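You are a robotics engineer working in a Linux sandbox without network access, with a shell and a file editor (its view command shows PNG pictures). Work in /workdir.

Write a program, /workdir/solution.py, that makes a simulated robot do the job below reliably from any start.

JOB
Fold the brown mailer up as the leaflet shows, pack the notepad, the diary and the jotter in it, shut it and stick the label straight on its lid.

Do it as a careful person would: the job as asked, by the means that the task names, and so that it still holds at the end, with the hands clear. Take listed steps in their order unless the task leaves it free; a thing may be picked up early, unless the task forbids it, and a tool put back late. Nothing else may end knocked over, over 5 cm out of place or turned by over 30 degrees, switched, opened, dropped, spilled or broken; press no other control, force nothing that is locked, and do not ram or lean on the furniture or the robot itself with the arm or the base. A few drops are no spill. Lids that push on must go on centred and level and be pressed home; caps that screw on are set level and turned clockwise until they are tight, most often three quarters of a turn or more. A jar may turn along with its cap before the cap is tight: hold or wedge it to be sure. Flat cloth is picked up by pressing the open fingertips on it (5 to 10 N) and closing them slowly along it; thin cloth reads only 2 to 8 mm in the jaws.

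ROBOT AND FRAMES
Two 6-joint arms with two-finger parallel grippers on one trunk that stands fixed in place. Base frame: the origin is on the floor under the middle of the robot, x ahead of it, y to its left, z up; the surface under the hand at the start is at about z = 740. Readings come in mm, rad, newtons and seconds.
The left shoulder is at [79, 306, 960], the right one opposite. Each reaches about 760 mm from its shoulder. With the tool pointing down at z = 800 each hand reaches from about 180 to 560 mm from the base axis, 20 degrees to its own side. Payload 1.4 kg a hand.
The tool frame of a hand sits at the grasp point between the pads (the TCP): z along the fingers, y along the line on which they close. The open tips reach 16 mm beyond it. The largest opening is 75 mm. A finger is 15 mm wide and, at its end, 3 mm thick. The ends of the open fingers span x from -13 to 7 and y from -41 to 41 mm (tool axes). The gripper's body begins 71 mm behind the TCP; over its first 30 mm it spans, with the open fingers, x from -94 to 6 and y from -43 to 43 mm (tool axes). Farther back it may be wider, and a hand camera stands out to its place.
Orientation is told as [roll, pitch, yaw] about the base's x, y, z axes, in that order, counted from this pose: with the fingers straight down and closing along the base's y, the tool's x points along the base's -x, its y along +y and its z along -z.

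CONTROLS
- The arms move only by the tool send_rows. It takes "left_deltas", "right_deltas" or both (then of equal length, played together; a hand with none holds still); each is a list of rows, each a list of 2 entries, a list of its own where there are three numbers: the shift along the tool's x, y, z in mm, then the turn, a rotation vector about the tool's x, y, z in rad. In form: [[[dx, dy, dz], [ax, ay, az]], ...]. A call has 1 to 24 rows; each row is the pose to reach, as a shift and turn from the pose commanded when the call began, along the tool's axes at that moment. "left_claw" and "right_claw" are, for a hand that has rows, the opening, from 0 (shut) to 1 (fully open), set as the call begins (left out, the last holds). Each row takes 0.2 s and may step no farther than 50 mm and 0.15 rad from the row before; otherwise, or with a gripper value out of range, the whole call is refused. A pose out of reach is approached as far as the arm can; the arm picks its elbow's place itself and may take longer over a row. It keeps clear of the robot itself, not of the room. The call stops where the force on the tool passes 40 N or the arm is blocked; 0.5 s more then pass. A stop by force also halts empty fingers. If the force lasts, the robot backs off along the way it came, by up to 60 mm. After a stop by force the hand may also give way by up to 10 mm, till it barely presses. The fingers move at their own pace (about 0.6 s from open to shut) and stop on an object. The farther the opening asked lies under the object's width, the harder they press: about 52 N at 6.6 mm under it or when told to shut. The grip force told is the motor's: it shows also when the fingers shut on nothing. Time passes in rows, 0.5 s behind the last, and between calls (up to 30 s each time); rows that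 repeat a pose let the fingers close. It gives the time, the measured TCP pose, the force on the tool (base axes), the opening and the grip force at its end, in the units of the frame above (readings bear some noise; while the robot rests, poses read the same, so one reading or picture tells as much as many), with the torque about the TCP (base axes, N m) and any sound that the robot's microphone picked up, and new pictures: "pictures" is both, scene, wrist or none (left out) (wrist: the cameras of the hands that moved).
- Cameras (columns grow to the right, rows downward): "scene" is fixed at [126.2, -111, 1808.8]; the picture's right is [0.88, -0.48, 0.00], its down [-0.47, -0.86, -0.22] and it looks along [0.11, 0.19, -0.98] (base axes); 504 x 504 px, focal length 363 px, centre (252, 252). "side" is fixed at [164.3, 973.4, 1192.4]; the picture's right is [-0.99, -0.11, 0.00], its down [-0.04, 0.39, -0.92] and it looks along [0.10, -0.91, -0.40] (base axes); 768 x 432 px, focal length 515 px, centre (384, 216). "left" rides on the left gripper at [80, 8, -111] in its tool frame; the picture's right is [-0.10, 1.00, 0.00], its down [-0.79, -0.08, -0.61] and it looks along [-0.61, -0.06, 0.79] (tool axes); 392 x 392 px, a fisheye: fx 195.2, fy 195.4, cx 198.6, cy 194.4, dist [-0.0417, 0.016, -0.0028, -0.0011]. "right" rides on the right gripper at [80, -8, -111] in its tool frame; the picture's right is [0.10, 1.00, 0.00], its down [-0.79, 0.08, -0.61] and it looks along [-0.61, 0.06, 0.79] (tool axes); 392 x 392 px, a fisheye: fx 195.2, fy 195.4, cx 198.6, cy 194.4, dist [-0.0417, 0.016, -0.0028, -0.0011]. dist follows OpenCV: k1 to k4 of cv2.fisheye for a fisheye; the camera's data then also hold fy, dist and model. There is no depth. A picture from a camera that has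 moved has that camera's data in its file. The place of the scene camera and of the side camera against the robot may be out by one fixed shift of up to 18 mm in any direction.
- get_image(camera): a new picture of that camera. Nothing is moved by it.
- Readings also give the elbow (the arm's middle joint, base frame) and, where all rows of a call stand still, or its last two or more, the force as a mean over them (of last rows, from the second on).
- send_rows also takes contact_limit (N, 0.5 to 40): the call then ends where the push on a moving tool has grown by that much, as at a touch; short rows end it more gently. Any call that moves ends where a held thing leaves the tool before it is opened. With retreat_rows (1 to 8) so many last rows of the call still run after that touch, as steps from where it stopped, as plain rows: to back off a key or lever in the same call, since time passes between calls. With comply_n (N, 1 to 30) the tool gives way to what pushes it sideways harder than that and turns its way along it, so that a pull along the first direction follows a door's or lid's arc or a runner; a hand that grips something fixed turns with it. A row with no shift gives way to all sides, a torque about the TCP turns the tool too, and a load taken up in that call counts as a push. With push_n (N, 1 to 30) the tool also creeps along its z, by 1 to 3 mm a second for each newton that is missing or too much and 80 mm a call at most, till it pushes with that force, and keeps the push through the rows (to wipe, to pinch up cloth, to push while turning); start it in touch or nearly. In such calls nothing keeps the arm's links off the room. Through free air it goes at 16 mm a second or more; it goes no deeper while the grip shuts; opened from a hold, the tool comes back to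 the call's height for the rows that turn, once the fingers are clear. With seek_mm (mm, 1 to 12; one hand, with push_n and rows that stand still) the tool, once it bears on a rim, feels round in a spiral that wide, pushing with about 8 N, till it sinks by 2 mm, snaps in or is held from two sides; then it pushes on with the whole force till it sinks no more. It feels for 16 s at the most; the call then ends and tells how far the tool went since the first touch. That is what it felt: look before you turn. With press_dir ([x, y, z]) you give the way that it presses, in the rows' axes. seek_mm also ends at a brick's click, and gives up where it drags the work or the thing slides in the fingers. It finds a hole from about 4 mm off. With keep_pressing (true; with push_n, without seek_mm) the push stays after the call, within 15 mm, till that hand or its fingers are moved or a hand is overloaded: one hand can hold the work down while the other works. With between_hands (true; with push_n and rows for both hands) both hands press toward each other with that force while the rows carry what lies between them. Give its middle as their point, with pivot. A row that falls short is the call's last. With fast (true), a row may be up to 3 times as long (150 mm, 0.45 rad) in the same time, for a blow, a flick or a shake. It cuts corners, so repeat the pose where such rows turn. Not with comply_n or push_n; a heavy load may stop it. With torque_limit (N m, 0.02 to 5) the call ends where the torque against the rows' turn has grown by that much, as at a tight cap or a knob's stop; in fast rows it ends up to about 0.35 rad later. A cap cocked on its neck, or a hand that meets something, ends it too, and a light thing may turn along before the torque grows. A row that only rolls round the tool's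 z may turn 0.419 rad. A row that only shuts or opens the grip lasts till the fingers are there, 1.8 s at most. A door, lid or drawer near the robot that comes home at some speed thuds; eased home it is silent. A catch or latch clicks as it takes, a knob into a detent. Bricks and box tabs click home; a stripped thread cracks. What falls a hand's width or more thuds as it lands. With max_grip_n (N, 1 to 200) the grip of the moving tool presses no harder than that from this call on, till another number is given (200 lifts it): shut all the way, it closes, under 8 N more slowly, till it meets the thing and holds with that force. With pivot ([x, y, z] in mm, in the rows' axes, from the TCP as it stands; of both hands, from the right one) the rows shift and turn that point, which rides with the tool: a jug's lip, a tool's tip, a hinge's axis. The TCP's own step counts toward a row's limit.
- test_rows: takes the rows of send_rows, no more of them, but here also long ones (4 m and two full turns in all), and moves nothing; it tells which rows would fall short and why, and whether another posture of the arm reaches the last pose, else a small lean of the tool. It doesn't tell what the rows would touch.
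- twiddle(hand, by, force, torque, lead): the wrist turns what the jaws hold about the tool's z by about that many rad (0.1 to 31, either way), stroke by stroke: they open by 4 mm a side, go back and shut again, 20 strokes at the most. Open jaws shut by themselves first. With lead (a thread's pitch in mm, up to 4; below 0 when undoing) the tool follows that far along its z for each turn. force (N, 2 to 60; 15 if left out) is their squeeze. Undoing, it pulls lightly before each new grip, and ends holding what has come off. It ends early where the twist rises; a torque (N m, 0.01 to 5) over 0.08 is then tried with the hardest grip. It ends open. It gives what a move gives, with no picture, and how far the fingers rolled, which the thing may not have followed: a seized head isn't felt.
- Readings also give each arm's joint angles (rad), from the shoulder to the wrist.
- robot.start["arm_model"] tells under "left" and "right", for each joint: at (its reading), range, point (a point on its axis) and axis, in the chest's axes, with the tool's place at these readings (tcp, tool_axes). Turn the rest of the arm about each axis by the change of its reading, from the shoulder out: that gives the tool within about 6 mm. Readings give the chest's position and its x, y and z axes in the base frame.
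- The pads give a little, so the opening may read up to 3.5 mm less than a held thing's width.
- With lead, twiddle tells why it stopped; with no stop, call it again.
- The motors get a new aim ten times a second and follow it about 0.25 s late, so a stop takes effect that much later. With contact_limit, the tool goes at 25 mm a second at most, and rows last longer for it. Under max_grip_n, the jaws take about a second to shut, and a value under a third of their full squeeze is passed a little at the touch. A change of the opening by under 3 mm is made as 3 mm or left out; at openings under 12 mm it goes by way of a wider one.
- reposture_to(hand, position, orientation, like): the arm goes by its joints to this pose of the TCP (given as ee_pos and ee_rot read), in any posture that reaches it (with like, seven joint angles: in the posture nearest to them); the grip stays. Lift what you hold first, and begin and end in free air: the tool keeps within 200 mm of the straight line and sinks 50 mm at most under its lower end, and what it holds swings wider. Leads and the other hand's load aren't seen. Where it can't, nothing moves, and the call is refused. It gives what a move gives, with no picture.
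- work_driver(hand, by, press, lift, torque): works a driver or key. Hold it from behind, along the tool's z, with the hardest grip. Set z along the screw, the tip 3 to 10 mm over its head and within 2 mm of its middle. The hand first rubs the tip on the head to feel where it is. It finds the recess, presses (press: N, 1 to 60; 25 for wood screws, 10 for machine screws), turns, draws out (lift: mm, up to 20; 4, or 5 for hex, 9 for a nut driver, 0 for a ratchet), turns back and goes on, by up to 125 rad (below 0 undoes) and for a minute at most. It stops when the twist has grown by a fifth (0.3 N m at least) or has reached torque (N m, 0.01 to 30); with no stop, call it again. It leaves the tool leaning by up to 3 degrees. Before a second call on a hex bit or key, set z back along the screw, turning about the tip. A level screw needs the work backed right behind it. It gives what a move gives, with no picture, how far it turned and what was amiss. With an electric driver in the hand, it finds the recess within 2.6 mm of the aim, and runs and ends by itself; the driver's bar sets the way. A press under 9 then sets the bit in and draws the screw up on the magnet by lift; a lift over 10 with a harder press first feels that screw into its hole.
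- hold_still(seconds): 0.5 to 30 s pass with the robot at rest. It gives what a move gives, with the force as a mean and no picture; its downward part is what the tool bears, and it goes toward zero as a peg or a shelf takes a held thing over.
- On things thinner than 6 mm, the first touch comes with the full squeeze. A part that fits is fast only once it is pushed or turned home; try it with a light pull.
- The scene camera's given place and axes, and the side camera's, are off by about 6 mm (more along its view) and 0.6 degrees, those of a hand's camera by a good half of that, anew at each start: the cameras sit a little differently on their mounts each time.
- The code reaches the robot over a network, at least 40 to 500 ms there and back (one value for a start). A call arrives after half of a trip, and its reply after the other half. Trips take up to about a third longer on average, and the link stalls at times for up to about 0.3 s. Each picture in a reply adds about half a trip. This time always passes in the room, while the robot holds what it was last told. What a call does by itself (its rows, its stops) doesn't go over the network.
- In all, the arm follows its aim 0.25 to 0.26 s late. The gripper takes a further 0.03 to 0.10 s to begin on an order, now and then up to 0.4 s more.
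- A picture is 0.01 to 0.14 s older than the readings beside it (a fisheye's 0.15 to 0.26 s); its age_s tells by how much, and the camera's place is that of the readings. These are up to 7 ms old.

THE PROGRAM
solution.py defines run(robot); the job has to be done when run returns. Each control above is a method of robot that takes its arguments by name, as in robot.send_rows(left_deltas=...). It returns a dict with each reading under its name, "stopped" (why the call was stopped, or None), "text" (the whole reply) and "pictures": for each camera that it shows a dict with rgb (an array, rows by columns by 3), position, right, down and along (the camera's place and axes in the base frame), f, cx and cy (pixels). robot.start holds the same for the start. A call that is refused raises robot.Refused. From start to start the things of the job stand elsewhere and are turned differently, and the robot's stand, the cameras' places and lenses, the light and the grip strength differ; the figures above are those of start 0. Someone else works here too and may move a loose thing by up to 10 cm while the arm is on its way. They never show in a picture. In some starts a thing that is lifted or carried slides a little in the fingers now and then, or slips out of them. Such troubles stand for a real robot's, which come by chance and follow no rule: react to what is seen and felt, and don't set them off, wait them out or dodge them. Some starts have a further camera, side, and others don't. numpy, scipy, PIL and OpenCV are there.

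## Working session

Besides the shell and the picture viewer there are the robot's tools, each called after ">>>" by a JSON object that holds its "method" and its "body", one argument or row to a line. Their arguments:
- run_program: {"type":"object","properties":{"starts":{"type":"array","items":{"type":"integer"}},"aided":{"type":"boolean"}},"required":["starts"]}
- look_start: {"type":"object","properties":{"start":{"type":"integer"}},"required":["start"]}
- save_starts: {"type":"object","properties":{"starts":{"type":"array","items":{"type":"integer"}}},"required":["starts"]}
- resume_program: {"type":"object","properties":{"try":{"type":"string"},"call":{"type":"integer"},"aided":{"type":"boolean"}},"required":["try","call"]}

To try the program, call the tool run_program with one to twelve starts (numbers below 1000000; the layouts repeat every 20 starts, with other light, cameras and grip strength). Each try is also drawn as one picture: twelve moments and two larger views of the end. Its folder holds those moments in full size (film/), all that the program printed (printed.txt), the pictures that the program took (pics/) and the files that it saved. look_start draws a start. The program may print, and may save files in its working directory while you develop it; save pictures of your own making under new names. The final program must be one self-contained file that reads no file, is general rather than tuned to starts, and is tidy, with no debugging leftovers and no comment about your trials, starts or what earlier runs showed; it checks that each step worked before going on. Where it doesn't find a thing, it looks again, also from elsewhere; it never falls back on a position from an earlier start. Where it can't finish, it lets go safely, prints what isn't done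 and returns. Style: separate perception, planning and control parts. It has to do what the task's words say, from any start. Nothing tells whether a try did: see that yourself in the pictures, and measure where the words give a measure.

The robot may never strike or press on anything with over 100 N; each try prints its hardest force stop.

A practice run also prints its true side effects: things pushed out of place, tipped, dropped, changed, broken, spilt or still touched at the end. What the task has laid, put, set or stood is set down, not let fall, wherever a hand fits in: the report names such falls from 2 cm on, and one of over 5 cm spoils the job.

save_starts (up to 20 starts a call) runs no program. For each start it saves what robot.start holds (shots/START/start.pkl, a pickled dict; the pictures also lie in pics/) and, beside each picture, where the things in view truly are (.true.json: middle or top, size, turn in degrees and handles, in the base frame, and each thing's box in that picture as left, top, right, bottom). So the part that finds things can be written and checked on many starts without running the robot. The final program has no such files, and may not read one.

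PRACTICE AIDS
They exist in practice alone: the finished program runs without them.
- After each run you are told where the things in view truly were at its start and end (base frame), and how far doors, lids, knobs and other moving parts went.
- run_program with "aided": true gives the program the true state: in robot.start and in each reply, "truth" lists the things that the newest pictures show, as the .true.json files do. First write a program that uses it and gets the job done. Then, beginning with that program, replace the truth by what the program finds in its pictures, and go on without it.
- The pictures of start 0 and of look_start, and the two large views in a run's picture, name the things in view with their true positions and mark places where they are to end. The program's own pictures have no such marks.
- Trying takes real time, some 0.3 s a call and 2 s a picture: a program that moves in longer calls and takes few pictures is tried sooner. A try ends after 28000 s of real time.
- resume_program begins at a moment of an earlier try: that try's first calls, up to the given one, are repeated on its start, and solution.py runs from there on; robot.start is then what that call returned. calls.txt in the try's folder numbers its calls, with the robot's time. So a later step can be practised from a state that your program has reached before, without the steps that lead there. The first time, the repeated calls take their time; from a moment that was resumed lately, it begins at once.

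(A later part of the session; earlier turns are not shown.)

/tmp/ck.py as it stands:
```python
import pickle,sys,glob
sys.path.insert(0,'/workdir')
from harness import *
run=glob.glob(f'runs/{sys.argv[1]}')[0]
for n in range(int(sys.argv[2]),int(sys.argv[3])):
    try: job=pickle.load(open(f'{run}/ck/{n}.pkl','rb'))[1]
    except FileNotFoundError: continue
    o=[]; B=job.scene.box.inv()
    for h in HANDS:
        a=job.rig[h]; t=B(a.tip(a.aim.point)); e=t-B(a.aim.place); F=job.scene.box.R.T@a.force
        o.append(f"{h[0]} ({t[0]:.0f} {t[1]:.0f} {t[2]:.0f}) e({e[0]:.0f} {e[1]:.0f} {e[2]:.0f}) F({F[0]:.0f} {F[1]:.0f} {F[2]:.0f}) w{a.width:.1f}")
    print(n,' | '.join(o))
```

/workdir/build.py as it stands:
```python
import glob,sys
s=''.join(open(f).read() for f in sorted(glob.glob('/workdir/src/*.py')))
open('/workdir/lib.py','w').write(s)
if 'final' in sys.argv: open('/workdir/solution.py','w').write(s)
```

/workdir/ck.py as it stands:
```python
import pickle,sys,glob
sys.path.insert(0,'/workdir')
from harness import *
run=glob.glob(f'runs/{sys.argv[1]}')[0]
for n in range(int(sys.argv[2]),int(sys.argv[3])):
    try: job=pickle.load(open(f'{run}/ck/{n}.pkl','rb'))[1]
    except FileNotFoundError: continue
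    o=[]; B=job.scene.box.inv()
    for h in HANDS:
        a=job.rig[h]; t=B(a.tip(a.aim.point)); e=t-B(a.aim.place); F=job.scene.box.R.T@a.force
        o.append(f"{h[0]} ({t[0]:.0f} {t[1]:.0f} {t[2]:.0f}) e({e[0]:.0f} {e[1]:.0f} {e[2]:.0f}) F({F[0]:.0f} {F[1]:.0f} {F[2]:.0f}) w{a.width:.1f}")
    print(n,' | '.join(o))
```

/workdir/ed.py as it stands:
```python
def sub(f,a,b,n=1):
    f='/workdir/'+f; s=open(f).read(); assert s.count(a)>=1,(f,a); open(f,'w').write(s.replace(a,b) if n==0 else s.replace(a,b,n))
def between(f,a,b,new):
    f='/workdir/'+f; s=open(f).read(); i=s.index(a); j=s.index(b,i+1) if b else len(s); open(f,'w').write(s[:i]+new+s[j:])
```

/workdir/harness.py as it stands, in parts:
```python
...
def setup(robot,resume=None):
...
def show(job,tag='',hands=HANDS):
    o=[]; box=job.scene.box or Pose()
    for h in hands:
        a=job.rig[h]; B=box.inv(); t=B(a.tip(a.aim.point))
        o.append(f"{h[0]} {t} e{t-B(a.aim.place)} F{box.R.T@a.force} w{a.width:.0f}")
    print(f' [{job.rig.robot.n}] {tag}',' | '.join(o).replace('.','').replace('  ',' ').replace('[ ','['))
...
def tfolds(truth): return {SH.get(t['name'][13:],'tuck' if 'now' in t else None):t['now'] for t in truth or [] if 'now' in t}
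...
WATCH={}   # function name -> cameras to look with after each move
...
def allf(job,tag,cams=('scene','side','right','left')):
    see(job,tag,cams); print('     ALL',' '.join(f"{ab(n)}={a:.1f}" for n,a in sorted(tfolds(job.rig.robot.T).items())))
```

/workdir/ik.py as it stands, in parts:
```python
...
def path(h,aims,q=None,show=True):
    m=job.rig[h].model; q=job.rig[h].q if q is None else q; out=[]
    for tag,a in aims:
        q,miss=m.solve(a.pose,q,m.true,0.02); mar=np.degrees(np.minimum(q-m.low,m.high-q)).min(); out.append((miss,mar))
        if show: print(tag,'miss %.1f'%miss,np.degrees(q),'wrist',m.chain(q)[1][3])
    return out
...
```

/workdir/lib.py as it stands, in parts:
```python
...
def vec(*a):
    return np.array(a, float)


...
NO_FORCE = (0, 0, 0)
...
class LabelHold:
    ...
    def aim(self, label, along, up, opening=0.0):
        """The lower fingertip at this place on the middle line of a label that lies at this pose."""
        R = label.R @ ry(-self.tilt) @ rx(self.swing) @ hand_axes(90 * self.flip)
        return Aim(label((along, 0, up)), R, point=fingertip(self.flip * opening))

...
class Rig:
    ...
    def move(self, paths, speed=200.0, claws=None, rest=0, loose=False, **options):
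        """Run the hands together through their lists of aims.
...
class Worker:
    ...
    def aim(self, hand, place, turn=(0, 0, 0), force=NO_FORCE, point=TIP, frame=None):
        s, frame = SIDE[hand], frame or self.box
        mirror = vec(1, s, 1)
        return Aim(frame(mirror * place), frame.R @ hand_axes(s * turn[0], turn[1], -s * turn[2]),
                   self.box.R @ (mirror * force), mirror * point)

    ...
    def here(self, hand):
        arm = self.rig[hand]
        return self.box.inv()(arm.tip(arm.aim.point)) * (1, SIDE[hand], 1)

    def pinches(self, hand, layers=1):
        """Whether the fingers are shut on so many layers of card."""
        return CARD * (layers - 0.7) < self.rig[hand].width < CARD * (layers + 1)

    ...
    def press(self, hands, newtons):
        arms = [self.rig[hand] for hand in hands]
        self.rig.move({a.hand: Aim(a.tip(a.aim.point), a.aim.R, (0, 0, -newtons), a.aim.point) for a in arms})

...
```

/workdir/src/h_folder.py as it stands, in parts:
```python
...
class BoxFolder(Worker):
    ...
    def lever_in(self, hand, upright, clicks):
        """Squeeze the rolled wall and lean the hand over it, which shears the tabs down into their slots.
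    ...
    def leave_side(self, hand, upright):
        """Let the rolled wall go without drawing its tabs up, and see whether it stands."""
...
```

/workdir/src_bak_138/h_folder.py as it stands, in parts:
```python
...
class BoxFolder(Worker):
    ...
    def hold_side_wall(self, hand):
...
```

```bash
cd /workdir && cat runs/162_start97/log.txt | cut -c1-200
```

```text
resumed at 260 off 0.5
 [261] lever_in l [56 79 102] e[-9 5 -7] F[4 0 19] w2 | r [-14 -106  19] e[-6 -1 -3] F[-3 -3 2] w8
  [262] lever_in (391,151,3) Ri=112 Ro=90 Rt=68   
 [263] lever_in l [56 78 102] e[-9 5 -7] F[5 0 19] w2 | r [-18 -106  16] e[-3 0 -3] F[4 4 16] w8
  [264] lever_in (391,151,3)    
 [265] lever_in l [56 79 102] e[-9 5 -7] F[3 1 19] w2 | r [-20 -106  14] e[-6 -0 -5] F[-6 -13 16] w16
  [266] lever_in (390,151,2)  ERR(1,-2,2)  
 [267] lever_in l [56 79 102] e[-9 5 -7] F[3 2 19] w2 | r [-23 -106  13] e[-9 -0 -6] F[-7 -14 18] w22
  [268] lever_in (388,153,1)  ERR(3,-3,3)  
 [269] lever_in l [55 78 102] e[-9 5 -7] F[4 0 19] w2 | r [-19 -99 19] e[-4 2 -7] F[2 5 -1] w25
  [270] lever_in (391,151,3) Ri=104 Rt=58   
 [271] lever_in l [49 78 103] e[-16  4 -7] F[3 -2 19] w2 | r [-18 -106  19] e[-4 -4 -6] F[4 10 -0] w21
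  [272] lever_in (385,146,6) Lw=0 lid=-6 Ri=108 ERR(7,4,-3)  
 [273] lever_in l [49 77 103] e[-16  4 -7] F[4 -1 19] w2 | r [-23 -110  12] e[-9 -8 -7] F[-0 6 19] w21
  [274] lever_in (385,145,6)  ERR(7,4,-3)  
 [275] lever_in l [49 78 103] e[-16  4 -7] F[3 -2 19] w2 | r [-20 -112  12] e[-6 -8 -7] F[1 4 18] w12
  [276] lever_in (385,145,6) Rt=70 ERR(7,4,-3)  
 [277] lever_in l [49 78 103] e[-16  4 -7] F[3 -2 19] w2 | r [-21 -113  11] e[-7 -6 -8] F[-3 -6 14] w9
  [278] lever_in (384,145,6) Ri=110 ERR(7,4,-3)  
 [279] lever_in l [49 79 103] e[-16  5 -7] F[2 2 20] w2 | r [-33 -109  10] e[-18 -2 -9] F[-7 -12 16] w18
  [280] lever_in (379,150,3) Lw=4 Ri=106 Rt=74 ERR(12,-1,1)  
 [281] lever_in l [49 78 103] e[-16  4 -7] F[3 -2 19] w2 | r [-23 -102  15] e[-8 -0 -10] F[3 9 0] w25
  [282] lever_in (380,148,4) Rt=72 ERR(11,1,-1)  
 [283] lever_in l [42 76 103] e[-22  2 -7] F[1 -3 18] w3 | r [-23 -108  15] e[-8 -6 -10] F[3 8 -0] w21
  [284] lever_in (375,143,7) Lw=-0 lid=-6 ERR(17,5,-4)  
 [285] lever_in l [42 76 103] e[-22  2 -7] F[2 -3 19] w3 | r [-27 -111  9] e[-12 -9 -10] F[-1 7 22] w21
  [286] lever_in (375,142,7)  ERR(17,6,-4)  
   [287] lever_in: heard: click, click
 [287] lever_in l [42 76 103] e[-23  2 -7] F[3 -2 19] w3 | r [-25 -115  8] e[-10 -11 -11] F[0 5 15] w10
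  [288] lever_in (375,142,7) Ri=96 Rt=84 ERR(17,6,-4)  
True 0
 [292]  l [41 74 102] e[-23  0 -7] F[4 -1 18] w2 | r [-17 -113  24] e[-12 -8 -6] F[-6 -7 2] w9
  [296] end (364,142,4) tilt4 Lw=3 lid=-2 ERR(27,7,-0)  
     ALL back=89.4 front=91.0 Lbe=89.1 Lw=2.9 lid=-1.9 Rfe=89.9 Ri=97.3 Ro=90.4 Rt=83.2 Rw=-1.4 tuck=0.0
END
```

```bash
cd /workdir && cat > /tmp/e.py <<'EOF'
import sys; sys.path.insert(0,'/workdir')
from ed import *
between('src/h_folder.py','    def lever_in(','    def leave_side(','''    def lever_in(self, hand, upright, clicks):
        """Squeeze the rolled wall and lean the hand over it, which shears the tabs down into their slots.

        Where the pads slip on the card, the hand rocks to and fro, so that it also wedges the wall's top edge down.
        Tells whether the wall was in the fingers.
        """
        rig = self.rig

        def leaning(lean, place, force=NO_FORCE):
            return self.aim(hand, place - vec(0, 0.5, 0) * max(lean, 0), (*upright[:2], lean), force)

        rig.move({hand: leaning(0, (-8, 105, 22))}, claws={hand: 0}, rest=5, max_grip_n=200)
        if not self.pinches(hand, 3):
            return False
        grip = self.here(hand)
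        for lean in (0, -16, -23):
            if not lean or rig.clicks < clicks:
                rig.move({hand: leaning(lean, grip, (0, 0, -16))}, rest=2)
        for widest in (13, 22, 22):
            if rig.clicks < clicks:
                rig.move({hand: leaning(widest, (-4, 108, 28))}, claws={hand: 23}, rest=1)
                rig.grip(hand, 0, 5)
            for lean in (widest, widest / 2, -16):
                if rig.clicks < clicks:
                    rig.move({hand: leaning(lean, grip, (3, 0, -16))}, rest=2)
        return True

''')
EOF
python3 /tmp/e.py; python3 build.py
```

```text
(no output)
```

>>> {"method": "resume_program", "body": {
  "try": "157_start97",
  "call": 260,
  "aided": true
}}

```text
start 97: the program ran to its end; ended at 423 s after 26 calls; force stops 1, the hardest at 40 N; side effects: order box is still touched; order box lid is still touched; order box left dust is still touched; order box right side is still touched; order box right inner is still touched; picture: runs/163_start97/film.png
truly, at the start (base frame, mm): brown mailer middle [413.0, 83.0, 741.0], turned -108.0 degrees; notepad middle [314.0, 399.0, 748.0], turned 102.0 degrees; brown mailer inside top [416.0, 82.0, 743.0], turned -108.0 degrees; diary middle [488.0, 427.0, 748.0], turned 89.0 degrees; jotter middle [627.0, 350.0, 748.0], turned -63.0 degrees; label middle [421.0, -219.0, 815.0], turned -97.0 degrees; brown mailer left front ear middle [370.0, 235.0, 741.0], turned to -0.0 degrees (shut 90.0, open 0.0); label feeder middle [459.0, -223.0, 777.0], turned -97.0 degrees; brown mailer left wall top middle [465.0, 245.0, 741.0], turned to 0.0 degrees (shut 90.0, open 0.0); brown mailer left inner wall middle [474.0, 275.0, 741.0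], turned to 0.0 degrees (shut 90.0, open 0.0); brown mailer left outer wall middle [455.0, 214.0, 741.0], turned to 0.0 degrees (shut 90.0, open 0.0); brown mailer front wall middle [329.0, 110.0, 741.0], turned to 0.0 degrees (shut 90.0, open 0.0); brown mailer right inner wall middle [351.0, -108.0, 741.0], turned to 0.0 degrees (shut 90.0, open 0.0); brown mailer left back ear middle [535.0, 182.0, 741.0], turned to 0.0 degrees (shut 90.0, open 0.0); brown mailer right wall top middle [361.0, -78.0, 741.0], turned to 0.0 degrees (shut 90.0, open 0.0); brown mailer right front ear middle [290.0, -15.0, 741.0], turned to -0.0 degrees (shut 90.0, open 0.0)
truly, at the end (base frame, mm): brown mailer middle [391.0, 153.0, 742.0], turned -87.0 degrees; notepad middle [312.0, 429.0, 748.0], turned 103.0 degrees; diary middle [488.0, 427.0, 748.0], turned 89.0 degrees; jotter middle [471.0, 565.0, 748.0], turned -63.0 degrees; label middle [421.0, -219.0, 815.0], turned -97.0 degrees; brown mailer right outer wall middle [396.0, 45.0, 771.0], turned to 90.4 degrees (shut 90.0, open 0.0); brown mailer right front ear middle [363.0, 47.0, 769.0], turned to 90.0 degrees (shut 90.0, open 0.0); brown mailer right inner wall middle [395.0, 54.0, 774.0], turned to 108.9 degrees (shut 90.0, open 0.0); brown mailer left lid wing middle [448.0, 275.0, 858.0], turned to 3.9 degrees (shut 90.0, open 0.0); brown mailer right wall top middle [396.0, 49.0, 801.0], turned to 66.4 degrees (shut 90.0, open 0.0); brown mailer right back ear middle [431.0, 50.0, 771.0], turned to 90.0 degrees (shut 90.0, open 0.0); brown mailer lid middle [455.0, 156.0, 857.0], turned to 2.6 degrees (shut 90.0, open 0.0); brown mailer left back ear middle [420.0, 260.0, 771.0], turned to 89.1 degrees (shut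 90.0, open 0.0); brown mailer front wall middle [332.0, 150.0, 770.0], turned to 91.2 degrees (shut 90.0, open 0.0); brown mailer tuck flap middle [457.0, 157.0, 940.0], turned to 0.0 degrees (shut 90.0, open 0.0); brown mailer right lid wing middle [462.0, 38.0, 858.0], turned to -1.5 degrees (shut 90.0, open 0.0)
truly, parts that move: brown mailer left front ear turns from 90 (shut) to 0 (open) degrees: -0 at the start, -0 to 88.8 on the way, 88.8 at the end; brown mailer left wall top turns from 90 (shut) to 0 (open) degrees: 0 at the start, 0 to 0 on the way, 0 at the end; brown mailer left inner wall turns from 90 (shut) to 0 (open) degrees: 0 at the start, 0 to 0 on the way, 0 at the end; brown mailer left outer wall turns from 90 (shut) to 0 (open) degrees: 0 at the start, 0 to 0 on the way, 0 at the end; brown mailer front wall turns from 90 (shut) to 0 (open) degrees: 0 at the start, 0 to 91.2 on the way, 91.2 at the end; brown mailer right inner wall turns from 90 (shut) to 0 (open) degrees: 0 at the start, 0 to 112.3 on the way, 108.9 at the end; brown mailer left back ear turns from 90 (shut) to 0 (open) degrees: 0 at the start, 0 to 89.2 on the way, 89.1 at the end; brown mailer right wall top turns from 90 (shut) to 0 (open) degrees: 0 at the start, 0 to 71.8 on the way, 66.4 at the end
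```

```bash
cd /workdir && cat runs/163_start97/log.txt | cut -c1-200
```

```text
resumed at 260 off 0.5
 [261] lever_in l [56 79 102] e[-9 5 -7] F[4 0 19] w2 | r [-14 -106  19] e[-6 -1 -3] F[-3 -3 2] w8
  [262] lever_in (391,151,3) Ri=112 Ro=90 Rt=68   
 [263] lever_in l [56 78 102] e[-9 5 -7] F[4 0 19] w2 | r [-18 -106  16] e[-3 0 -3] F[4 4 15] w8
  [264] lever_in (391,151,3)    
 [265] lever_in l [56 79 102] e[-9 5 -7] F[3 1 19] w2 | r [-20 -106  14] e[-6 -0 -5] F[-6 -14 17] w16
  [266] lever_in (390,151,2)  ERR(1,-2,2)  
 [267] lever_in l [56 79 102] e[-9 5 -7] F[3 2 19] w2 | r [-23 -106  13] e[-9 -0 -6] F[-6 -14 18] w22
  [268] lever_in (388,153,1)  ERR(3,-3,2)  
 [269] lever_in l [55 79 102] e[-9 5 -7] F[4 1 19] w2 | r [-11 -99 23] e[-7 2 -5] F[2 4 -3] w23
  [270] lever_in (389,152,2) Ri=104 Rt=57 ERR(2,-2,2)  
 [271] lever_in l [52 78 103] e[-12  4 -7] F[3 -1 19] w2 | r [-9 -105  23] e[-5 -3 -5] F[2 6 -0] w14
  [272] lever_in (387,149,4) Ri=112 Rt=61 ERR(4,1,-0)  
 [273] lever_in l [52 78 103] e[-12  4 -7] F[3 0 19] w2 | r [-12 -108  18] e[3 -8 -1] F[3 6 17] w14
  [274] lever_in (387,149,4)  ERR(4,1,-0)  
 [275] lever_in l [52 78 103] e[-12  4 -7] F[3 -1 19] w2 | r [-10 -109  18] e[4 -6 -2] F[-1 3 16] w9
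  [276] lever_in (387,149,4) Rt=69 ERR(4,1,-0)  
 [277] lever_in l [53 79 102] e[-12  5 -7] F[3 2 21] w2 | r [-16 -108  16] e[-2 -2 -3] F[-8 -13 16] w17
  [278] lever_in (385,151,3) Ri=108 Rt=72 ERR(6,-1,1)  
   [279] lever_in: stopped in row 2 (right hand): the force on the tool passed its limit at 40 N (the readings are from after the stop); the commanded pose is now the measured one
   [280] lever_in: stopped in row 8 (right hand): the held thing left the tool; the commanded pose is now the measured one
   BLOCKED stopped in row 8 (right hand): the held thing left the tool; the comma lever_in
 [280] lever_in l [58 77 107] e[0 0 0] F[1 1 1] w2 | r [-15 -107  8] e[0 0 0] F[-1 -0 1] w23
  [281] lever_in (385,151,3) lid=3 Rt=66 ERR(7,-1,1)  
 [281] lever_in l [58 77 107] e[0 0 0] F[1 1 1] w2 | r [-15 -107  8] e[0 0 0] F[-1 -0 1] w23
  [282] lever_in (385,151,3)  ERR(7,-1,1)  
EXC Blocked stopped in row 8 (right hand): the held thing left the tool; the commanded pose is now the measured one [('lever_in', 2094)]
 [282] at exc l [58 77 107] e[0 0 0] F[1 1 1] w2 | r [-15 -107  8] e[0 0 0] F[-1 -0 1] w23
  [286] exc (385,151,3)  ERR(7,-1,1)  
END
```

```bash
cd /workdir && cat > solution.py <<'EOF'
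import sys; sys.path.insert(0,'/workdir')
from harness import *
@guard
def run(robot):
    job=setup(robot,('157_start97',260))
    w=job(BoxFolder); rig=job.rig; hand=R
    def rt():
        rig.robot.T=[]; rig.robot.get_image(camera='right'); f=tfolds(rig.robot.T); return [f.get('right '+k) for k in ('outer','top','inner')]
    pitch=30
    def aim(place,lean,F=NO_FORCE): return w.aim(hand,place,(0,pitch,lean),F)
    for z,push in ((40,8),(48,8),(53,8)):
        rig.grip(hand,14)
        rig.move({hand: aim((-8, 105, z),0)}, rest=1); print('open',z,rt(),rig[hand].width,w.here(hand))
        rig.grip(hand, 0, 6, max_grip_n=200); print('shut',rt(),rig[hand].width,w.here(hand),rig.robot.last['right_gripper_force'])
        grip = w.here(hand)
        for lean in (-10,-20,-28):
            rig.move({hand: aim(grip, lean, (0, 0, -push))}, rest=2); r=rt(); print(lean,r,rig[hand].width,w.here(hand))
            if r[1]>81 and r[2]>90: return
        rig.move({hand: aim(grip, 0, (0, 0, -2))}, rest=1)
EOF
```

```text
(no output)
```

>>> {"method": "resume_program", "body": {
  "try": "157_start97",
  "call": 260,
  "aided": true
}}

```text
start 97: the program ran to its end; ended at 406 s after 9 calls; force stops 0; side effects: order box lid is still touched; order box left dust is still touched; order box right side is still touched; order box right inner is still touched; picture: runs/164_start97/film.png
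truly, at the start (base frame, mm): brown mailer middle [413.0, 83.0, 741.0], turned -108.0 degrees; notepad middle [314.0, 399.0, 748.0], turned 102.0 degrees; brown mailer inside top [416.0, 82.0, 743.0], turned -108.0 degrees; diary middle [488.0, 427.0, 748.0], turned 89.0 degrees; jotter middle [627.0, 350.0, 748.0], turned -63.0 degrees; label middle [421.0, -219.0, 815.0], turned -97.0 degrees; brown mailer left front ear middle [370.0, 235.0, 741.0], turned to -0.0 degrees (shut 90.0, open 0.0); label feeder middle [459.0, -223.0, 777.0], turned -97.0 degrees; brown mailer left wall top middle [465.0, 245.0, 741.0], turned to 0.0 degrees (shut 90.0, open 0.0); brown mailer left inner wall middle [474.0, 275.0, 741.0], turned to 0.0 degrees (shut 90.0, open 0.0); brown mailer left outer wall middle [455.0, 214.0, 741.0], turned to 0.0 degrees (shut 90.0, open 0.0); brown mailer front wall middle [329.0, 110.0, 741.0], turned to 0.0 degrees (shut 90.0, open 0.0); brown mailer right inner wall middle [351.0, -108.0, 741.0], turned to 0.0 degrees (shut 90.0, open 0.0); brown mailer left back ear middle [535.0, 182.0, 741.0], turned to 0.0 degrees (shut 90.0, open 0.0); brown mailer right wall top middle [361.0, -78.0, 741.0], turned to 0.0 degrees (shut 90.0, open 0.0); brown mailer right front ear middle [290.0, -15.0, 741.0], turned to -0.0 degrees (shut 90.0, open 0.0)
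truly, at the end (base frame, mm): brown mailer middle [396.0, 153.0, 742.0], turned -87.0 degrees; notepad middle [312.0, 429.0, 748.0], turned 103.0 degrees; diary middle [488.0, 427.0, 748.0], turned 89.0 degrees; jotter middle [471.0, 565.0, 748.0], turned -63.0 degrees; label middle [421.0, -219.0, 815.0], turned -97.0 degrees; brown mailer right front ear middle [369.0, 47.0, 769.0], turned to 89.9 degrees (shut 90.0, open 0.0); brown mailer right inner wall middle [401.0, 51.0, 774.0], turned to 116.2 degrees (shut 90.0, open 0.0); brown mailer right outer wall middle [401.0, 45.0, 771.0], turned to 90.4 degrees (shut 90.0, open 0.0); brown mailer right wall top middle [401.0, 49.0, 801.0], turned to 63.5 degrees (shut 90.0, open 0.0); brown mailer left lid wing middle [447.0, 274.0, 858.0], turned to 3.6 degrees (shut 90.0, open 0.0); brown mailer lid middle [454.0, 156.0, 857.0], turned to -1.9 degrees (shut 90.0, open 0.0); brown mailer left back ear middle [423.0, 260.0, 769.0], turned to 89.2 degrees (shut 90.0, open 0.0); brown mailer right lid wing middle [460.0, 38.0, 858.0], turned to -1.5 degrees (shut 90.0, open 0.0); brown mailer front wall middle [338.0, 150.0, 771.0], turned to 91.0 degrees (shut 90.0, open 0.0); brown mailer tuck flap middle [455.0, 156.0, 940.0], turned to 0.0 degrees (shut 90.0, open 0.0); brown mailer back wall middle [454.0, 156.0, 771.0], turned to 91.4 degrees (shut 90.0, open 0.0)
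truly, parts that move: brown mailer left front ear turns from 90 (shut) to 0 (open) degrees: -0 at the start, -0 to -0 on the way, -0 at the end; brown mailer left wall top turns from 90 (shut) to 0 (open) degrees: 0 at the start, 0 to 0 on the way, 0 at the end; brown mailer left inner wall turns from 90 (shut) to 0 (open) degrees: 0 at the start, 0 to 0 on the way, 0 at the end; brown mailer left outer wall turns from 90 (shut) to 0 (open) degrees: 0 at the start, 0 to 0 on the way, 0 at the end; brown mailer front wall turns from 90 (shut) to 0 (open) degrees: 0 at the start, 0 to 91.1 on the way, 91 at the end; brown mailer right inner wall turns from 90 (shut) to 0 (open) degrees: 0 at the start, 0 to 116.2 on the way, 116.2 at the end; brown mailer left back ear turns from 90 (shut) to 0 (open) degrees: 0 at the start, 0 to 89.2 on the way, 89.2 at the end; brown mailer right wall top turns from 90 (shut) to 0 (open) degrees: 0 at the start, 0 to 68.3 on the way, 63.5 at the end
```

```bash
cd /workdir && cat runs/164_start97/log.txt | cut -c1-200
```

```text
resumed at 260 off 0.5
open 40 [89.9, 63.5, 111.8] 12.2 [-13. 105.  30.]
EXC KeyError 'right_gripper_force' []
 [265] at exc l [56 78 102] e[-9 5 -7] F[3 1 19] w2 | r [-14 -106  30] e[-6 -1 -10] F[2 1 0] w8
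  [269] exc (390,151,3) Ri=116 Ro=90 Rt=64   
END
```

```bash
cd /workdir && sed -i "s/rig.grip(hand,14)/rig.grip(hand,20,4)/; s/,rig.robot.last\['right_gripper_force'\])/)/; s/((40,8),(48,8),(53,8))/((46,8),(53,8),(58,8))/" solution.py && cat solution.py | sed -n 10,14p
```

```text
    def aim(place,lean,F=NO_FORCE): return w.aim(hand,place,(0,pitch,lean),F)
    for z,push in ((46,8),(53,8),(58,8)):
        rig.grip(hand,20,4)
        rig.move({hand: aim((-8, 105, z),0)}, rest=1); print('open',z,rt(),rig[hand].width,w.here(hand))
        rig.grip(hand, 0, 6, max_grip_n=200); print('shut',rt(),rig[hand].width,w.here(hand))
```

>>> {"method": "resume_program", "body": {
  "try": "157_start97",
  "call": 260,
  "aided": true
}}

```text
start 97: the program ran to its end; ended at 438 s after 36 calls; force stops 0; side effects: order box lid is still touched; order box left dust is still touched; order box right side is still touched; order box right inner is still touched; picture: runs/165_start97/film.png
truly, at the start (base frame, mm): brown mailer middle [413.0, 83.0, 741.0], turned -108.0 degrees; notepad middle [314.0, 399.0, 748.0], turned 102.0 degrees; brown mailer inside top [416.0, 82.0, 743.0], turned -108.0 degrees; diary middle [488.0, 427.0, 748.0], turned 89.0 degrees; jotter middle [627.0, 350.0, 748.0], turned -63.0 degrees; label middle [421.0, -219.0, 815.0], turned -97.0 degrees; brown mailer left front ear middle [370.0, 235.0, 741.0], turned to -0.0 degrees (shut 90.0, open 0.0); label feeder middle [459.0, -223.0, 777.0], turned -97.0 degrees; brown mailer left wall top middle [465.0, 245.0, 741.0], turned to 0.0 degrees (shut 90.0, open 0.0); brown mailer left inner wall middle [474.0, 275.0, 741.0], turned to 0.0 degrees (shut 90.0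, open 0.0); brown mailer left outer wall middle [455.0, 214.0, 741.0], turned to 0.0 degrees (shut 90.0, open 0.0); brown mailer front wall middle [329.0, 110.0, 741.0], turned to 0.0 degrees (shut 90.0, open 0.0); brown mailer right inner wall middle [351.0, -108.0, 741.0], turned to 0.0 degrees (shut 90.0, open 0.0); brown mailer left back ear middle [535.0, 182.0, 741.0], turned to 0.0 degrees (shut 90.0, open 0.0); brown mailer right wall top middle [361.0, -78.0, 741.0], turned to 0.0 degrees (shut 90.0, open 0.0); brown mailer right front ear middle [290.0, -15.0, 741.0], turned to -0.0 degrees (shut 90.0, open 0.0)
truly, at the end (base frame, mm): brown mailer middle [394.0, 154.0, 741.0], turned -88.0 degrees; notepad middle [312.0, 429.0, 748.0], turned 103.0 degrees; diary middle [488.0, 427.0, 748.0], turned 89.0 degrees; jotter middle [471.0, 565.0, 748.0], turned -63.0 degrees; label middle [421.0, -219.0, 815.0], turned -97.0 degrees; brown mailer right wall top middle [398.0, 49.0, 802.0], turned to 54.5 degrees (shut 90.0, open 0.0); brown mailer left lid wing middle [446.0, 274.0, 858.0], turned to 3.8 degrees (shut 90.0, open 0.0); brown mailer right inner wall middle [398.0, 53.0, 775.0], turned to 122.7 degrees (shut 90.0, open 0.0); brown mailer right outer wall middle [398.0, 46.0, 771.0], turned to 90.5 degrees (shut 90.0, open 0.0); brown mailer right front ear middle [366.0, 48.0, 769.0], turned to 90.1 degrees (shut 90.0, open 0.0); brown mailer right lid wing middle [457.0, 38.0, 858.0], turned to -1.5 degrees (shut 90.0, open 0.0); brown mailer lid middle [452.0, 156.0, 857.0], turned to -1.9 degrees (shut 90.0, open 0.0); brown mailer left back ear middle [422.0, 260.0, 769.0], turned to 89.1 degrees (shut 90.0, open 0.0); brown mailer front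 wall middle [336.0, 151.0, 770.0], turned to 90.9 degrees (shut 90.0, open 0.0); brown mailer tuck flap middle [453.0, 156.0, 940.0], turned to 0.0 degrees (shut 90.0, open 0.0); brown mailer back wall middle [452.0, 156.0, 771.0], turned to 91.5 degrees (shut 90.0, open 0.0)
truly, parts that move: brown mailer left front ear turns from 90 (shut) to 0 (open) degrees: -0 at the start, -0 to 88.8 on the way, 88.8 at the end; brown mailer left wall top turns from 90 (shut) to 0 (open) degrees: 0 at the start, 0 to 0 on the way, 0 at the end; brown mailer left inner wall turns from 90 (shut) to 0 (open) degrees: 0 at the start, 0 to 0 on the way, 0 at the end; brown mailer left outer wall turns from 90 (shut) to 0 (open) degrees: 0 at the start, 0 to 0 on the way, 0 at the end; brown mailer front wall turns from 90 (shut) to 0 (open) degrees: 0 at the start, 0 to 91.1 on the way, 90.9 at the end; brown mailer right inner wall turns from 90 (shut) to 0 (open) degrees: 0 at the start, 0 to 122.7 on the way, 122.7 at the end; brown mailer left back ear turns from 90 (shut) to 0 (open) degrees: 0 at the start, 0 to 89.2 on the way, 89.1 at the end; brown mailer right wall top turns from 90 (shut) to 0 (open) degrees: 0 at the start, 0 to 68.3 on the way, 54.5 at the end
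```

```bash
cd /workdir && cat runs/165_start97/log.txt | cut -c1-200
```

```text
resumed at 260 off 0.5
open 46 [88.3, 58.5, 99.8] 19.9 [-12. 102.  40.]
shut [90.4, 64.7, 115.2] 8.4 [-12. 106.  40.]
-10 [90.4, 66.0, 113.8] 10.1 [-15. 105.  36.]
-20 [90.4, 66.4, 113.5] 14.3 [-17. 105.  36.]
-28 [90.5, 66.3, 113.6] 18.2 [-19. 104.  35.]
open 53 [87.0, 50.5, 97.4] 20.3 [-13. 103.  49.]
shut [90.5, 56.7, 121.5] 8.0 [-11. 105.  50.]
-10 [90.4, 63.6, 116.1] 9.1 [-14. 104.  47.]
-20 [90.4, 64.9, 114.9] 11.5 [-13. 104.  46.]
-28 [90.4, 64.5, 115.3] 13.6 [-14. 103.  46.]
open 58 [86.0, 47.4, 94.9] 20.3 [-12. 104.  53.]
shut [90.5, 54.6, 122.7] 8.0 [-12. 105.  54.]
-10 [90.4, 61.8, 117.9] 8.8 [-14. 103.  51.]
-20 [90.4, 63.9, 115.9] 10.1 [-14. 103.  50.]
-28 [90.4, 63.2, 116.5] 11.5 [-13. 102.  50.]
END
```

```bash
cd /workdir && cat > /tmp/e.py <<'EOF'
import sys; sys.path.insert(0,'/workdir')
from ed import *
between('src/h_folder.py','    def lever_in(','    def leave_side(','''    def lever_in(self, hand, upright, clicks):
        """Squeeze the rolled wall and lean the hand over it, which shears the tabs down into their slots.

        If they have overshot the slots, a swing from the opposite lean sweeps them along the floor till they drop in.
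        Tells whether the wall was in the fingers.
        """
        rig = self.rig

        def leaning(lean, place, force=NO_FORCE):
            return self.aim(hand, place - vec(0, 0.5, 0) * max(lean, 0), (*upright[:2], lean), force)

        rig.move({hand: leaning(0, (-8, 105, 22))}, claws={hand: 0}, rest=5, max_grip_n=200)
        if not self.pinches(hand, 3):
            return False
        grip = self.here(hand)
        for lean in (0, -16, -23):
            if not lean or rig.clicks < clicks:
                rig.move({hand: leaning(lean, grip, (0, 0, -16))}, rest=2)
        for start in (18, 22, 22):
            if rig.clicks < clicks:
                self.press([hand], 2)
                rig.move({hand: leaning(start, (-4, 108, 28))}, claws={hand: 23}, rest=1)
                rig.grip(hand, 0, 5)
            for leans in ((start, 2), (-16,)):
                if rig.clicks < clicks:
                    rig.move({hand: [leaning(lean, grip, (3, 0, -16)) for lean in leans]}, rest=2)
        return True

''')
EOF
python3 /tmp/e.py; python3 build.py; cat > solution.py <<'EOF'
import sys; sys.path.insert(0,'/workdir')
from harness import *
@guard
def run(robot):
    job=setup(robot,('157_start97',260))
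    w=job(BoxFolder); rig=job.rig; hand=R
    WATCH['lever_in']=('right',)
    c=rig.clicks+2
    print(w.lever_in(hand,(0,30,0),c), rig.clicks-c)
    w.hold_side_wall(hand); show(job); allf(job,'end')
EOF
```

```text
(no output)
```

>>> {"method": "resume_program", "body": {
  "try": "157_start97",
  "call": 260,
  "aided": true
}}

```text
start 97: the program ran to its end; ended at 435 s after 34 calls; force stops 0; side effects: order box lid is still touched; order box left dust is still touched; order box right side is still touched; order box right inner is still touched; picture: runs/166_start97/film.png
truly, at the start (base frame, mm): brown mailer middle [413.0, 83.0, 741.0], turned -108.0 degrees; notepad middle [314.0, 399.0, 748.0], turned 102.0 degrees; brown mailer inside top [416.0, 82.0, 743.0], turned -108.0 degrees; diary middle [488.0, 427.0, 748.0], turned 89.0 degrees; jotter middle [627.0, 350.0, 748.0], turned -63.0 degrees; label middle [421.0, -219.0, 815.0], turned -97.0 degrees; brown mailer left front ear middle [370.0, 235.0, 741.0], turned to -0.0 degrees (shut 90.0, open 0.0); label feeder middle [459.0, -223.0, 777.0], turned -97.0 degrees; brown mailer left wall top middle [465.0, 245.0, 741.0], turned to 0.0 degrees (shut 90.0, open 0.0); brown mailer left inner wall middle [474.0, 275.0, 741.0], turned to 0.0 degrees (shut 90.0, open 0.0); brown mailer left outer wall middle [455.0, 214.0, 741.0], turned to 0.0 degrees (shut 90.0, open 0.0); brown mailer front wall middle [329.0, 110.0, 741.0], turned to 0.0 degrees (shut 90.0, open 0.0); brown mailer right inner wall middle [351.0, -108.0, 741.0], turned to 0.0 degrees (shut 90.0, open 0.0); brown mailer left back ear middle [535.0, 182.0, 741.0], turned to 0.0 degrees (shut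 90.0, open 0.0); brown mailer right wall top middle [361.0, -78.0, 741.0], turned to 0.0 degrees (shut 90.0, open 0.0); brown mailer right front ear middle [290.0, -15.0, 741.0], turned to -0.0 degrees (shut 90.0, open 0.0)
truly, at the end (base frame, mm): brown mailer middle [377.0, 151.0, 742.0], turned -86.0 degrees; notepad middle [312.0, 429.0, 748.0], turned 103.0 degrees; diary middle [488.0, 427.0, 748.0], turned 89.0 degrees; jotter middle [471.0, 565.0, 748.0], turned -63.0 degrees; label middle [421.0, -219.0, 815.0], turned -97.0 degrees; brown mailer right outer wall middle [385.0, 43.0, 771.0], turned to 90.2 degrees (shut 90.0, open 0.0); brown mailer right inner wall middle [385.0, 49.0, 771.0], turned to 87.5 degrees (shut 90.0, open 0.0); brown mailer right wall top middle [385.0, 46.0, 800.0], turned to 93.0 degrees (shut 90.0, open 0.0); brown mailer left lid wing middle [433.0, 273.0, 858.0], turned to 3.2 degrees (shut 90.0, open 0.0); brown mailer right front ear middle [353.0, 44.0, 770.0], turned to 89.7 degrees (shut 90.0, open 0.0); brown mailer lid middle [442.0, 155.0, 857.0], turned to -4.9 degrees (shut 90.0, open 0.0); brown mailer left back ear middle [403.0, 258.0, 769.0], turned to 89.1 degrees (shut 90.0, open 0.0); brown mailer right lid wing middle [451.0, 37.0, 858.0], turned to -1.5 degrees (shut 90.0, open 0.0); brown mailer front wall middle [319.0, 147.0, 772.0], turned to 90.9 degrees (shut 90.0, open 0.0); brown mailer back wall middle [437.0, 155.0, 771.0], turned to 90.1 degrees (shut 90.0, open 0.0); brown mailer tuck flap middle [450.0, 156.0, 939.0], turned to 0.0 degrees (shut 90.0, open 0.0)
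truly, parts that move: brown mailer left front ear turns from 90 (shut) to 0 (open) degrees: -0 at the start, -0 to 88.8 on the way, 88.8 at the end; brown mailer left wall top turns from 90 (shut) to 0 (open) degrees: 0 at the start, 0 to 0 on the way, 0 at the end; brown mailer left inner wall turns from 90 (shut) to 0 (open) degrees: 0 at the start, 0 to 0 on the way, 0 at the end; brown mailer left outer wall turns from 90 (shut) to 0 (open) degrees: 0 at the start, 0 to 0 on the way, 0 at the end; brown mailer front wall turns from 90 (shut) to 0 (open) degrees: 0 at the start, 0 to 91.2 on the way, 90.9 at the end; brown mailer right inner wall turns from 90 (shut) to 0 (open) degrees: 0 at the start, 0 to 112.3 on the way, 87.5 at the end; brown mailer left back ear turns from 90 (shut) to 0 (open) degrees: 0 at the start, 0 to 89.2 on the way, 89.1 at the end; brown mailer right wall top turns from 90 (shut) to 0 (open) degrees: 0 at the start, 0 to 95 on the way, 93 at the end
```

```bash
cd /workdir && cat runs/166_start97/log.txt | cut -c1-200
```

```text
resumed at 260 off 0.5
 [261] lever_in l [56 79 102] e[-9 5 -7] F[4 0 19] w2 | r [-14 -106  19] e[-6 -1 -3] F[-3 -3 2] w8
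  [262] lever_in (391,151,3) Ri=112 Ro=90 Rt=68   
 [263] lever_in l [56 78 102] e[-9 5 -7] F[4 -0 19] w2 | r [-18 -106  16] e[-3 0 -3] F[4 4 16] w8
  [264] lever_in (391,151,3)    
 [265] lever_in l [56 79 102] e[-9 5 -7] F[3 1 19] w2 | r [-20 -106  14] e[-6 -0 -5] F[-6 -14 16] w16
  [266] lever_in (390,151,2)  ERR(1,-2,2)  
 [267] lever_in l [56 79 102] e[-9 5 -7] F[3 2 18] w2 | r [-23 -106  13] e[-9 -0 -6] F[-7 -14 18] w22
  [268] lever_in (388,153,1)  ERR(3,-3,3)  
 [269] press l [55 79 102] e[-10  5 -7] F[4 3 18] w2 | r [-26 -104  17] e[-2 2 3] F[2 -4 5] w21
  [270] press (386,154,0)  ERR(5,-4,3)  
 [271] lever_in l [55 79 102] e[-10  5 -7] F[3 2 20] w2 | r [-13 -99 21] e[-9 0 -7] F[2 4 -2] w23
  [272] lever_in (388,152,1) Ri=104 Rt=58 ERR(3,-3,2)  
 [273] lever_in l [50 78 103] e[-15  4 -7] F[3 -1 18] w2 | r [-11 -105  21] e[-7 -6 -7] F[2 7 0] w18
  [274] lever_in (384,148,5) Lw=2 lid=-4 Ri=111 ERR(7,1,-1)  
 [275] lever_in l [50 78 102] e[-15  5 -7] F[3 -1 19] w2 | r [-12 -110  15] e[3 -5 -4] F[-4 -2 16] w8
  [276] lever_in (384,148,5) Rt=70 ERR(7,1,-1)  
 [277] lever_in l [50 79 103] e[-15  5 -7] F[2 1 18] w2 | r [-19 -108  14] e[-5 -1 -5] F[-8 -12 15] w18
  [278] lever_in (381,151,3) Ri=104 Rt=76 ERR(10,-1,1)  
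 [279] press l [50 79 103] e[-15  6 -7] F[2 2 20] w2 | r [-22 -106  16] e[-3 2 2] F[1 -2 5] w16
  [280] press (380,152,2)  ERR(11,-2,2)  
 [281] lever_in l [45 79 103] e[-19  5 -6] F[2 -0 19] w2 | r [-5 -102  25] e[-1 -5 -3] F[0 5 2] w21
  [282] lever_in (377,148,4) Lw=2 ERR(14,1,-1)  
 [283] lever_in l [44 79 103] e[-21  5 -7] F[2 -1 20] w2 | r [-5 -104  25] e[-1 -7 -3] F[0 5 2] w19
  [284] lever_in (375,147,6) Ri=101 Rt=78 ERR(16,2,-2)  
   [285] lever_in: heard: click, click
 [285] lever_in l [43 79 103] e[-21  5 -7] F[1 -0 19] w2 | r [-5 -110  18] e[9 -5 -1] F[-4 -3 15] w9
  [286] lever_in (375,147,6) Ri=86 Rt=95 ERR(16,2,-2)  
True 0
 [290]  l [44 78 103] e[-21  5 -7] F[3 1 20] w2 | r [-13 -107  25] e[-8 -2 -5] F[-5 -3 0] w9
  [294] end (371,148,4)  ERR(20,0,-0)  
     ALL back=90.1 front=90.9 Lbe=89.1 Lw=3.2 lid=-4.9 Rfe=89.7 Ri=87.5 Ro=90.2 Rt=93.0 Rw=-1.5 tuck=0.0
END
```

```bash
cd /workdir && grep -n "" runs/157_start97/log.txt | sed -n '/Trying again/,$p' | cut -c1-190; python3 ck.py 157_start97 311 350 | cut -c1-120
```

```text
43:Trying again: the right wall does not click into the floor.
44:  [321] loc start_over (326,146,9) tilt-7 back=54 Lw=14 lid=2 ERR(-1,5,0) THINKS Ri=56 tilt=0 
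45:  [333] loc hold_front_wall (307,123,15) front=88 Lfe=61 Rbe=85 Ri=74 Ro=44  THINKS front=97 Lfe=88 Ri=56 m0.30
46:  [340] loc hold_front_wall (307,123,15) front=72 Lfe=69  THINKS Lfe=88 Ri=56 m0.26
47:   [341] take_front_wall/hold_front_wall: left hand out of reach, approached as far as the arm can: row 2 (row 2: the arm would meet the robot's body; short by 6.0 mm and 0.035 rad)
48:   BLOCKED the left hand falls short take_front_wall/hold_front_wall
49:  [351] loc hold_front_wall (305,122,17) Rbe=80 Ri=78 Ro=37  THINKS Lfe=88 Rbe=88 Ri=56 Ro=49 m0.28
50:Trying again: the front wall is not caught.
51:  [361] loc start_over (306,111,15) back=44 Ri=64 Ro=41 Rt=33  THINKS Lfe=88 Rbe=88 
52:   [367] take_front_wall/hold_front_wall: left hand out of reach, approached as far as the arm can: row 13 (row 13: the arm would meet the robot's body; short by 7.0 mm and 0.052 rad)
53:   BLOCKED the left hand falls short take_front_wall/hold_front_wall
54:  [376] loc hold_front_wall (306,111,16) Ri=78 Ro=26 Rt=39  THINKS Lfe=88 Rbe=88 Ri=65 Ro=39 Rt=33 
55:   [377] take_front_wall/hold_front_wall: left hand out of reach, approached as far as the arm can: row 15 (row 15: the arm would meet the robot's body; short by 10.0 mm and 0.07 rad)
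56:   BLOCKED the left hand falls short take_front_wall/hold_front_wall
57:  [386] loc hold_front_wall (306,111,16)  ERR(2,-2,-0) THINKS Lfe=88 Rbe=88 Ri=65 Ro=39 Rt=33 
58:   [387] take_front_wall/hold_front_wall: left hand out of reach, approached as far as the arm can: row 15 (row 15: the arm would meet the robot's body; short by 9.0 mm and 0.07 rad)
59:   BLOCKED the left hand falls short take_front_wall/hold_front_wall
60:  [396] loc hold_front_wall (306,111,16)   THINKS Lfe=88 Rbe=88 Ri=65 Ro=39 Rt=33 
61:EXC Failed the front wall is not caught [('fold_right_wall', 1708), ('hold_front_wall', 1882)]
62: [396] at exc l [-85 66 150] e[0 1 -1] F[-2 -2 -4] w55 | r [24 -56  1] e[0 -0 0] F[-2 1 17] w0
63:  [400] exc (306,111,16)    
64:END
311 l (56 78 102) e(-12 3 -7) F(2 2 19) w2.1 | r (-15 -230 95) e(-2 -1 -0) F(-0 0 2) w0.0
312 l (56 78 102) e(-12 3 -7) F(2 3 20) w2.1 | r (-13 -220 120) e(-1 -2 0) F(1 -1 -3) w0.0
313 l (56 78 102) e(-12 3 -7) F(3 3 20) w2.1 | r (-15 -221 121) e(-1 -1 1) F(-2 -0 -1) w0.0
314 l (56 78 102) e(-12 3 -7) F(2 4 20) w2.1 | r (-20 -244 151) e(-0 1 3) F(-3 1 -2) w0.0
315 l (56 77 108) e(2 -1 5) F(-0 -0 1) w2.1 | r (-20 -245 151) e(-0 0 3) F(-1 1 -2) w0.0
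316 l (54 78 105) e(-1 -1 3) F(2 2 -1) w27.3 | r (-20 -245 151) e(-0 0 3) F(-0 0 -1) w0.0
317 l (55 108 122) e(-0 -2 0) F(-5 -4 0) w27.3 | r (-20 -245 151) e(-0 0 3) F(-1 1 -2) w0.0
321 l (128 90 159) e(-2 -2 -1) F(-1 -1 -2) w26.9 | r (5 -249 151) e(-0 0 3) F(0 0 -1) w0.0
322 l (128 91 159) e(-1 -1 -1) F(0 1 -2) w26.9 | r (-10 -80 98) e(-0 0 -2) F(-4 -3 -1) w0.0
323 l (128 91 159) e(-1 -1 -1) F(0 -0 -3) w26.9 | r (24 -54 48) e(-1 1 -2) F(-6 -4 1) w0.0
324 l (128 91 159) e(-1 -1 -1) F(0 -0 -0) w26.9 | r (25 -53 12) e(0 2 -0) F(1 -1 3) w0.0
325 l (128 91 159) e(-1 -1 -1) F(-1 -0 -2) w26.9 | r (26 -52 9) e(1 3 9) F(-1 -1 6) w0.0
326 l (128 91 159) e(-1 -1 -1) F(0 1 -1) w26.9 | r (26 -62 2) e(-0 -10 -7) F(2 2 13) w0.0
327 l (-60 36 81) e(-3 0 -3) F(2 2 2) w30.1 | r (25 -62 1) e(-1 -10 -7) F(0 -0 15) w0.0
328 l (-61 37 32) e(-3 1 -2) F(0 -0 2) w30.1 | r (25 -62 1) e(-1 -10 -7) F(-1 -0 14) w0.0
329 l (-62 37 30) e(-4 1 -4) F(-0 0 1) w0.0 | r (25 -62 1) e(-1 -10 -7) F(-1 1 14) w0.0
333 l (-41 79 23) e(-9 13 -11) F(3 -1 -1) w0.0 | r (41 -40 1) e(-2 -10 -7) F(-0 0 15) w0.0
334 l (-50 36 82) e(-1 -0 -1) F(-3 2 1) w30.1 | r (41 -40 1) e(-2 -10 -7) F(-1 1 14) w0.0
335 l (-55 34 35) e(-0 -2 1) F(1 1 3) w30.1 | r (41 -40 1) e(-2 -10 -7) F(-1 0 15) w0.0
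336 l (-58 37 31) e(-3 1 -2) F(2 0 1) w0.0 | r (41 -40 1) e(-2 -10 -7) F(-0 -1 15) w0.0
340 l (-63 51 24) e(-4 16 -10) F(3 -0 -2) w0.0 | r (41 -41 1) e(-2 -10 -7) F(-1 -0 15) w0.0
341 l (-62 72 47) e(-8 10 -15) F(3 -3 -3) w30.1 | r (40 -40 1) e(-3 -9 -7) F(1 -0 15) w0.0
342 l (-62 73 47) e(-8 10 -15) F(3 -2 -1) w29.7 | r (42 -46 1) e(1 -6 -0) F(3 3 20) w0.0
343 l (-64 74 45) e(-2 2 -2) F(-3 1 1) w30.1 | r (42 -48 1) e(1 -7 -1) F(2 3 18) w0.0
344 l (-63 75 44) e(-1 2 -3) F(-2 1 0) w54.9 | r (42 -47 1) e(1 -7 -1) F(2 3 18) w0.0
345 l (-62 94 78) e(-0 -1 0) F(0 -2 -1) w54.9 | r (42 -47 1) e(2 -7 -1) F(1 2 19) w0.0
346 l (-62 95 115) e(-0 0 -1) F(-1 -3 -4) w54.9 | r (42 -47 1) e(2 -7 -1) F(2 2 18) w0.0
347 l (-63 95 114) e(0 0 0) F(-2 1 -0) w54.9 | r (42 -47 1) e(2 -7 -1) F(2 2 18) w0.0
```

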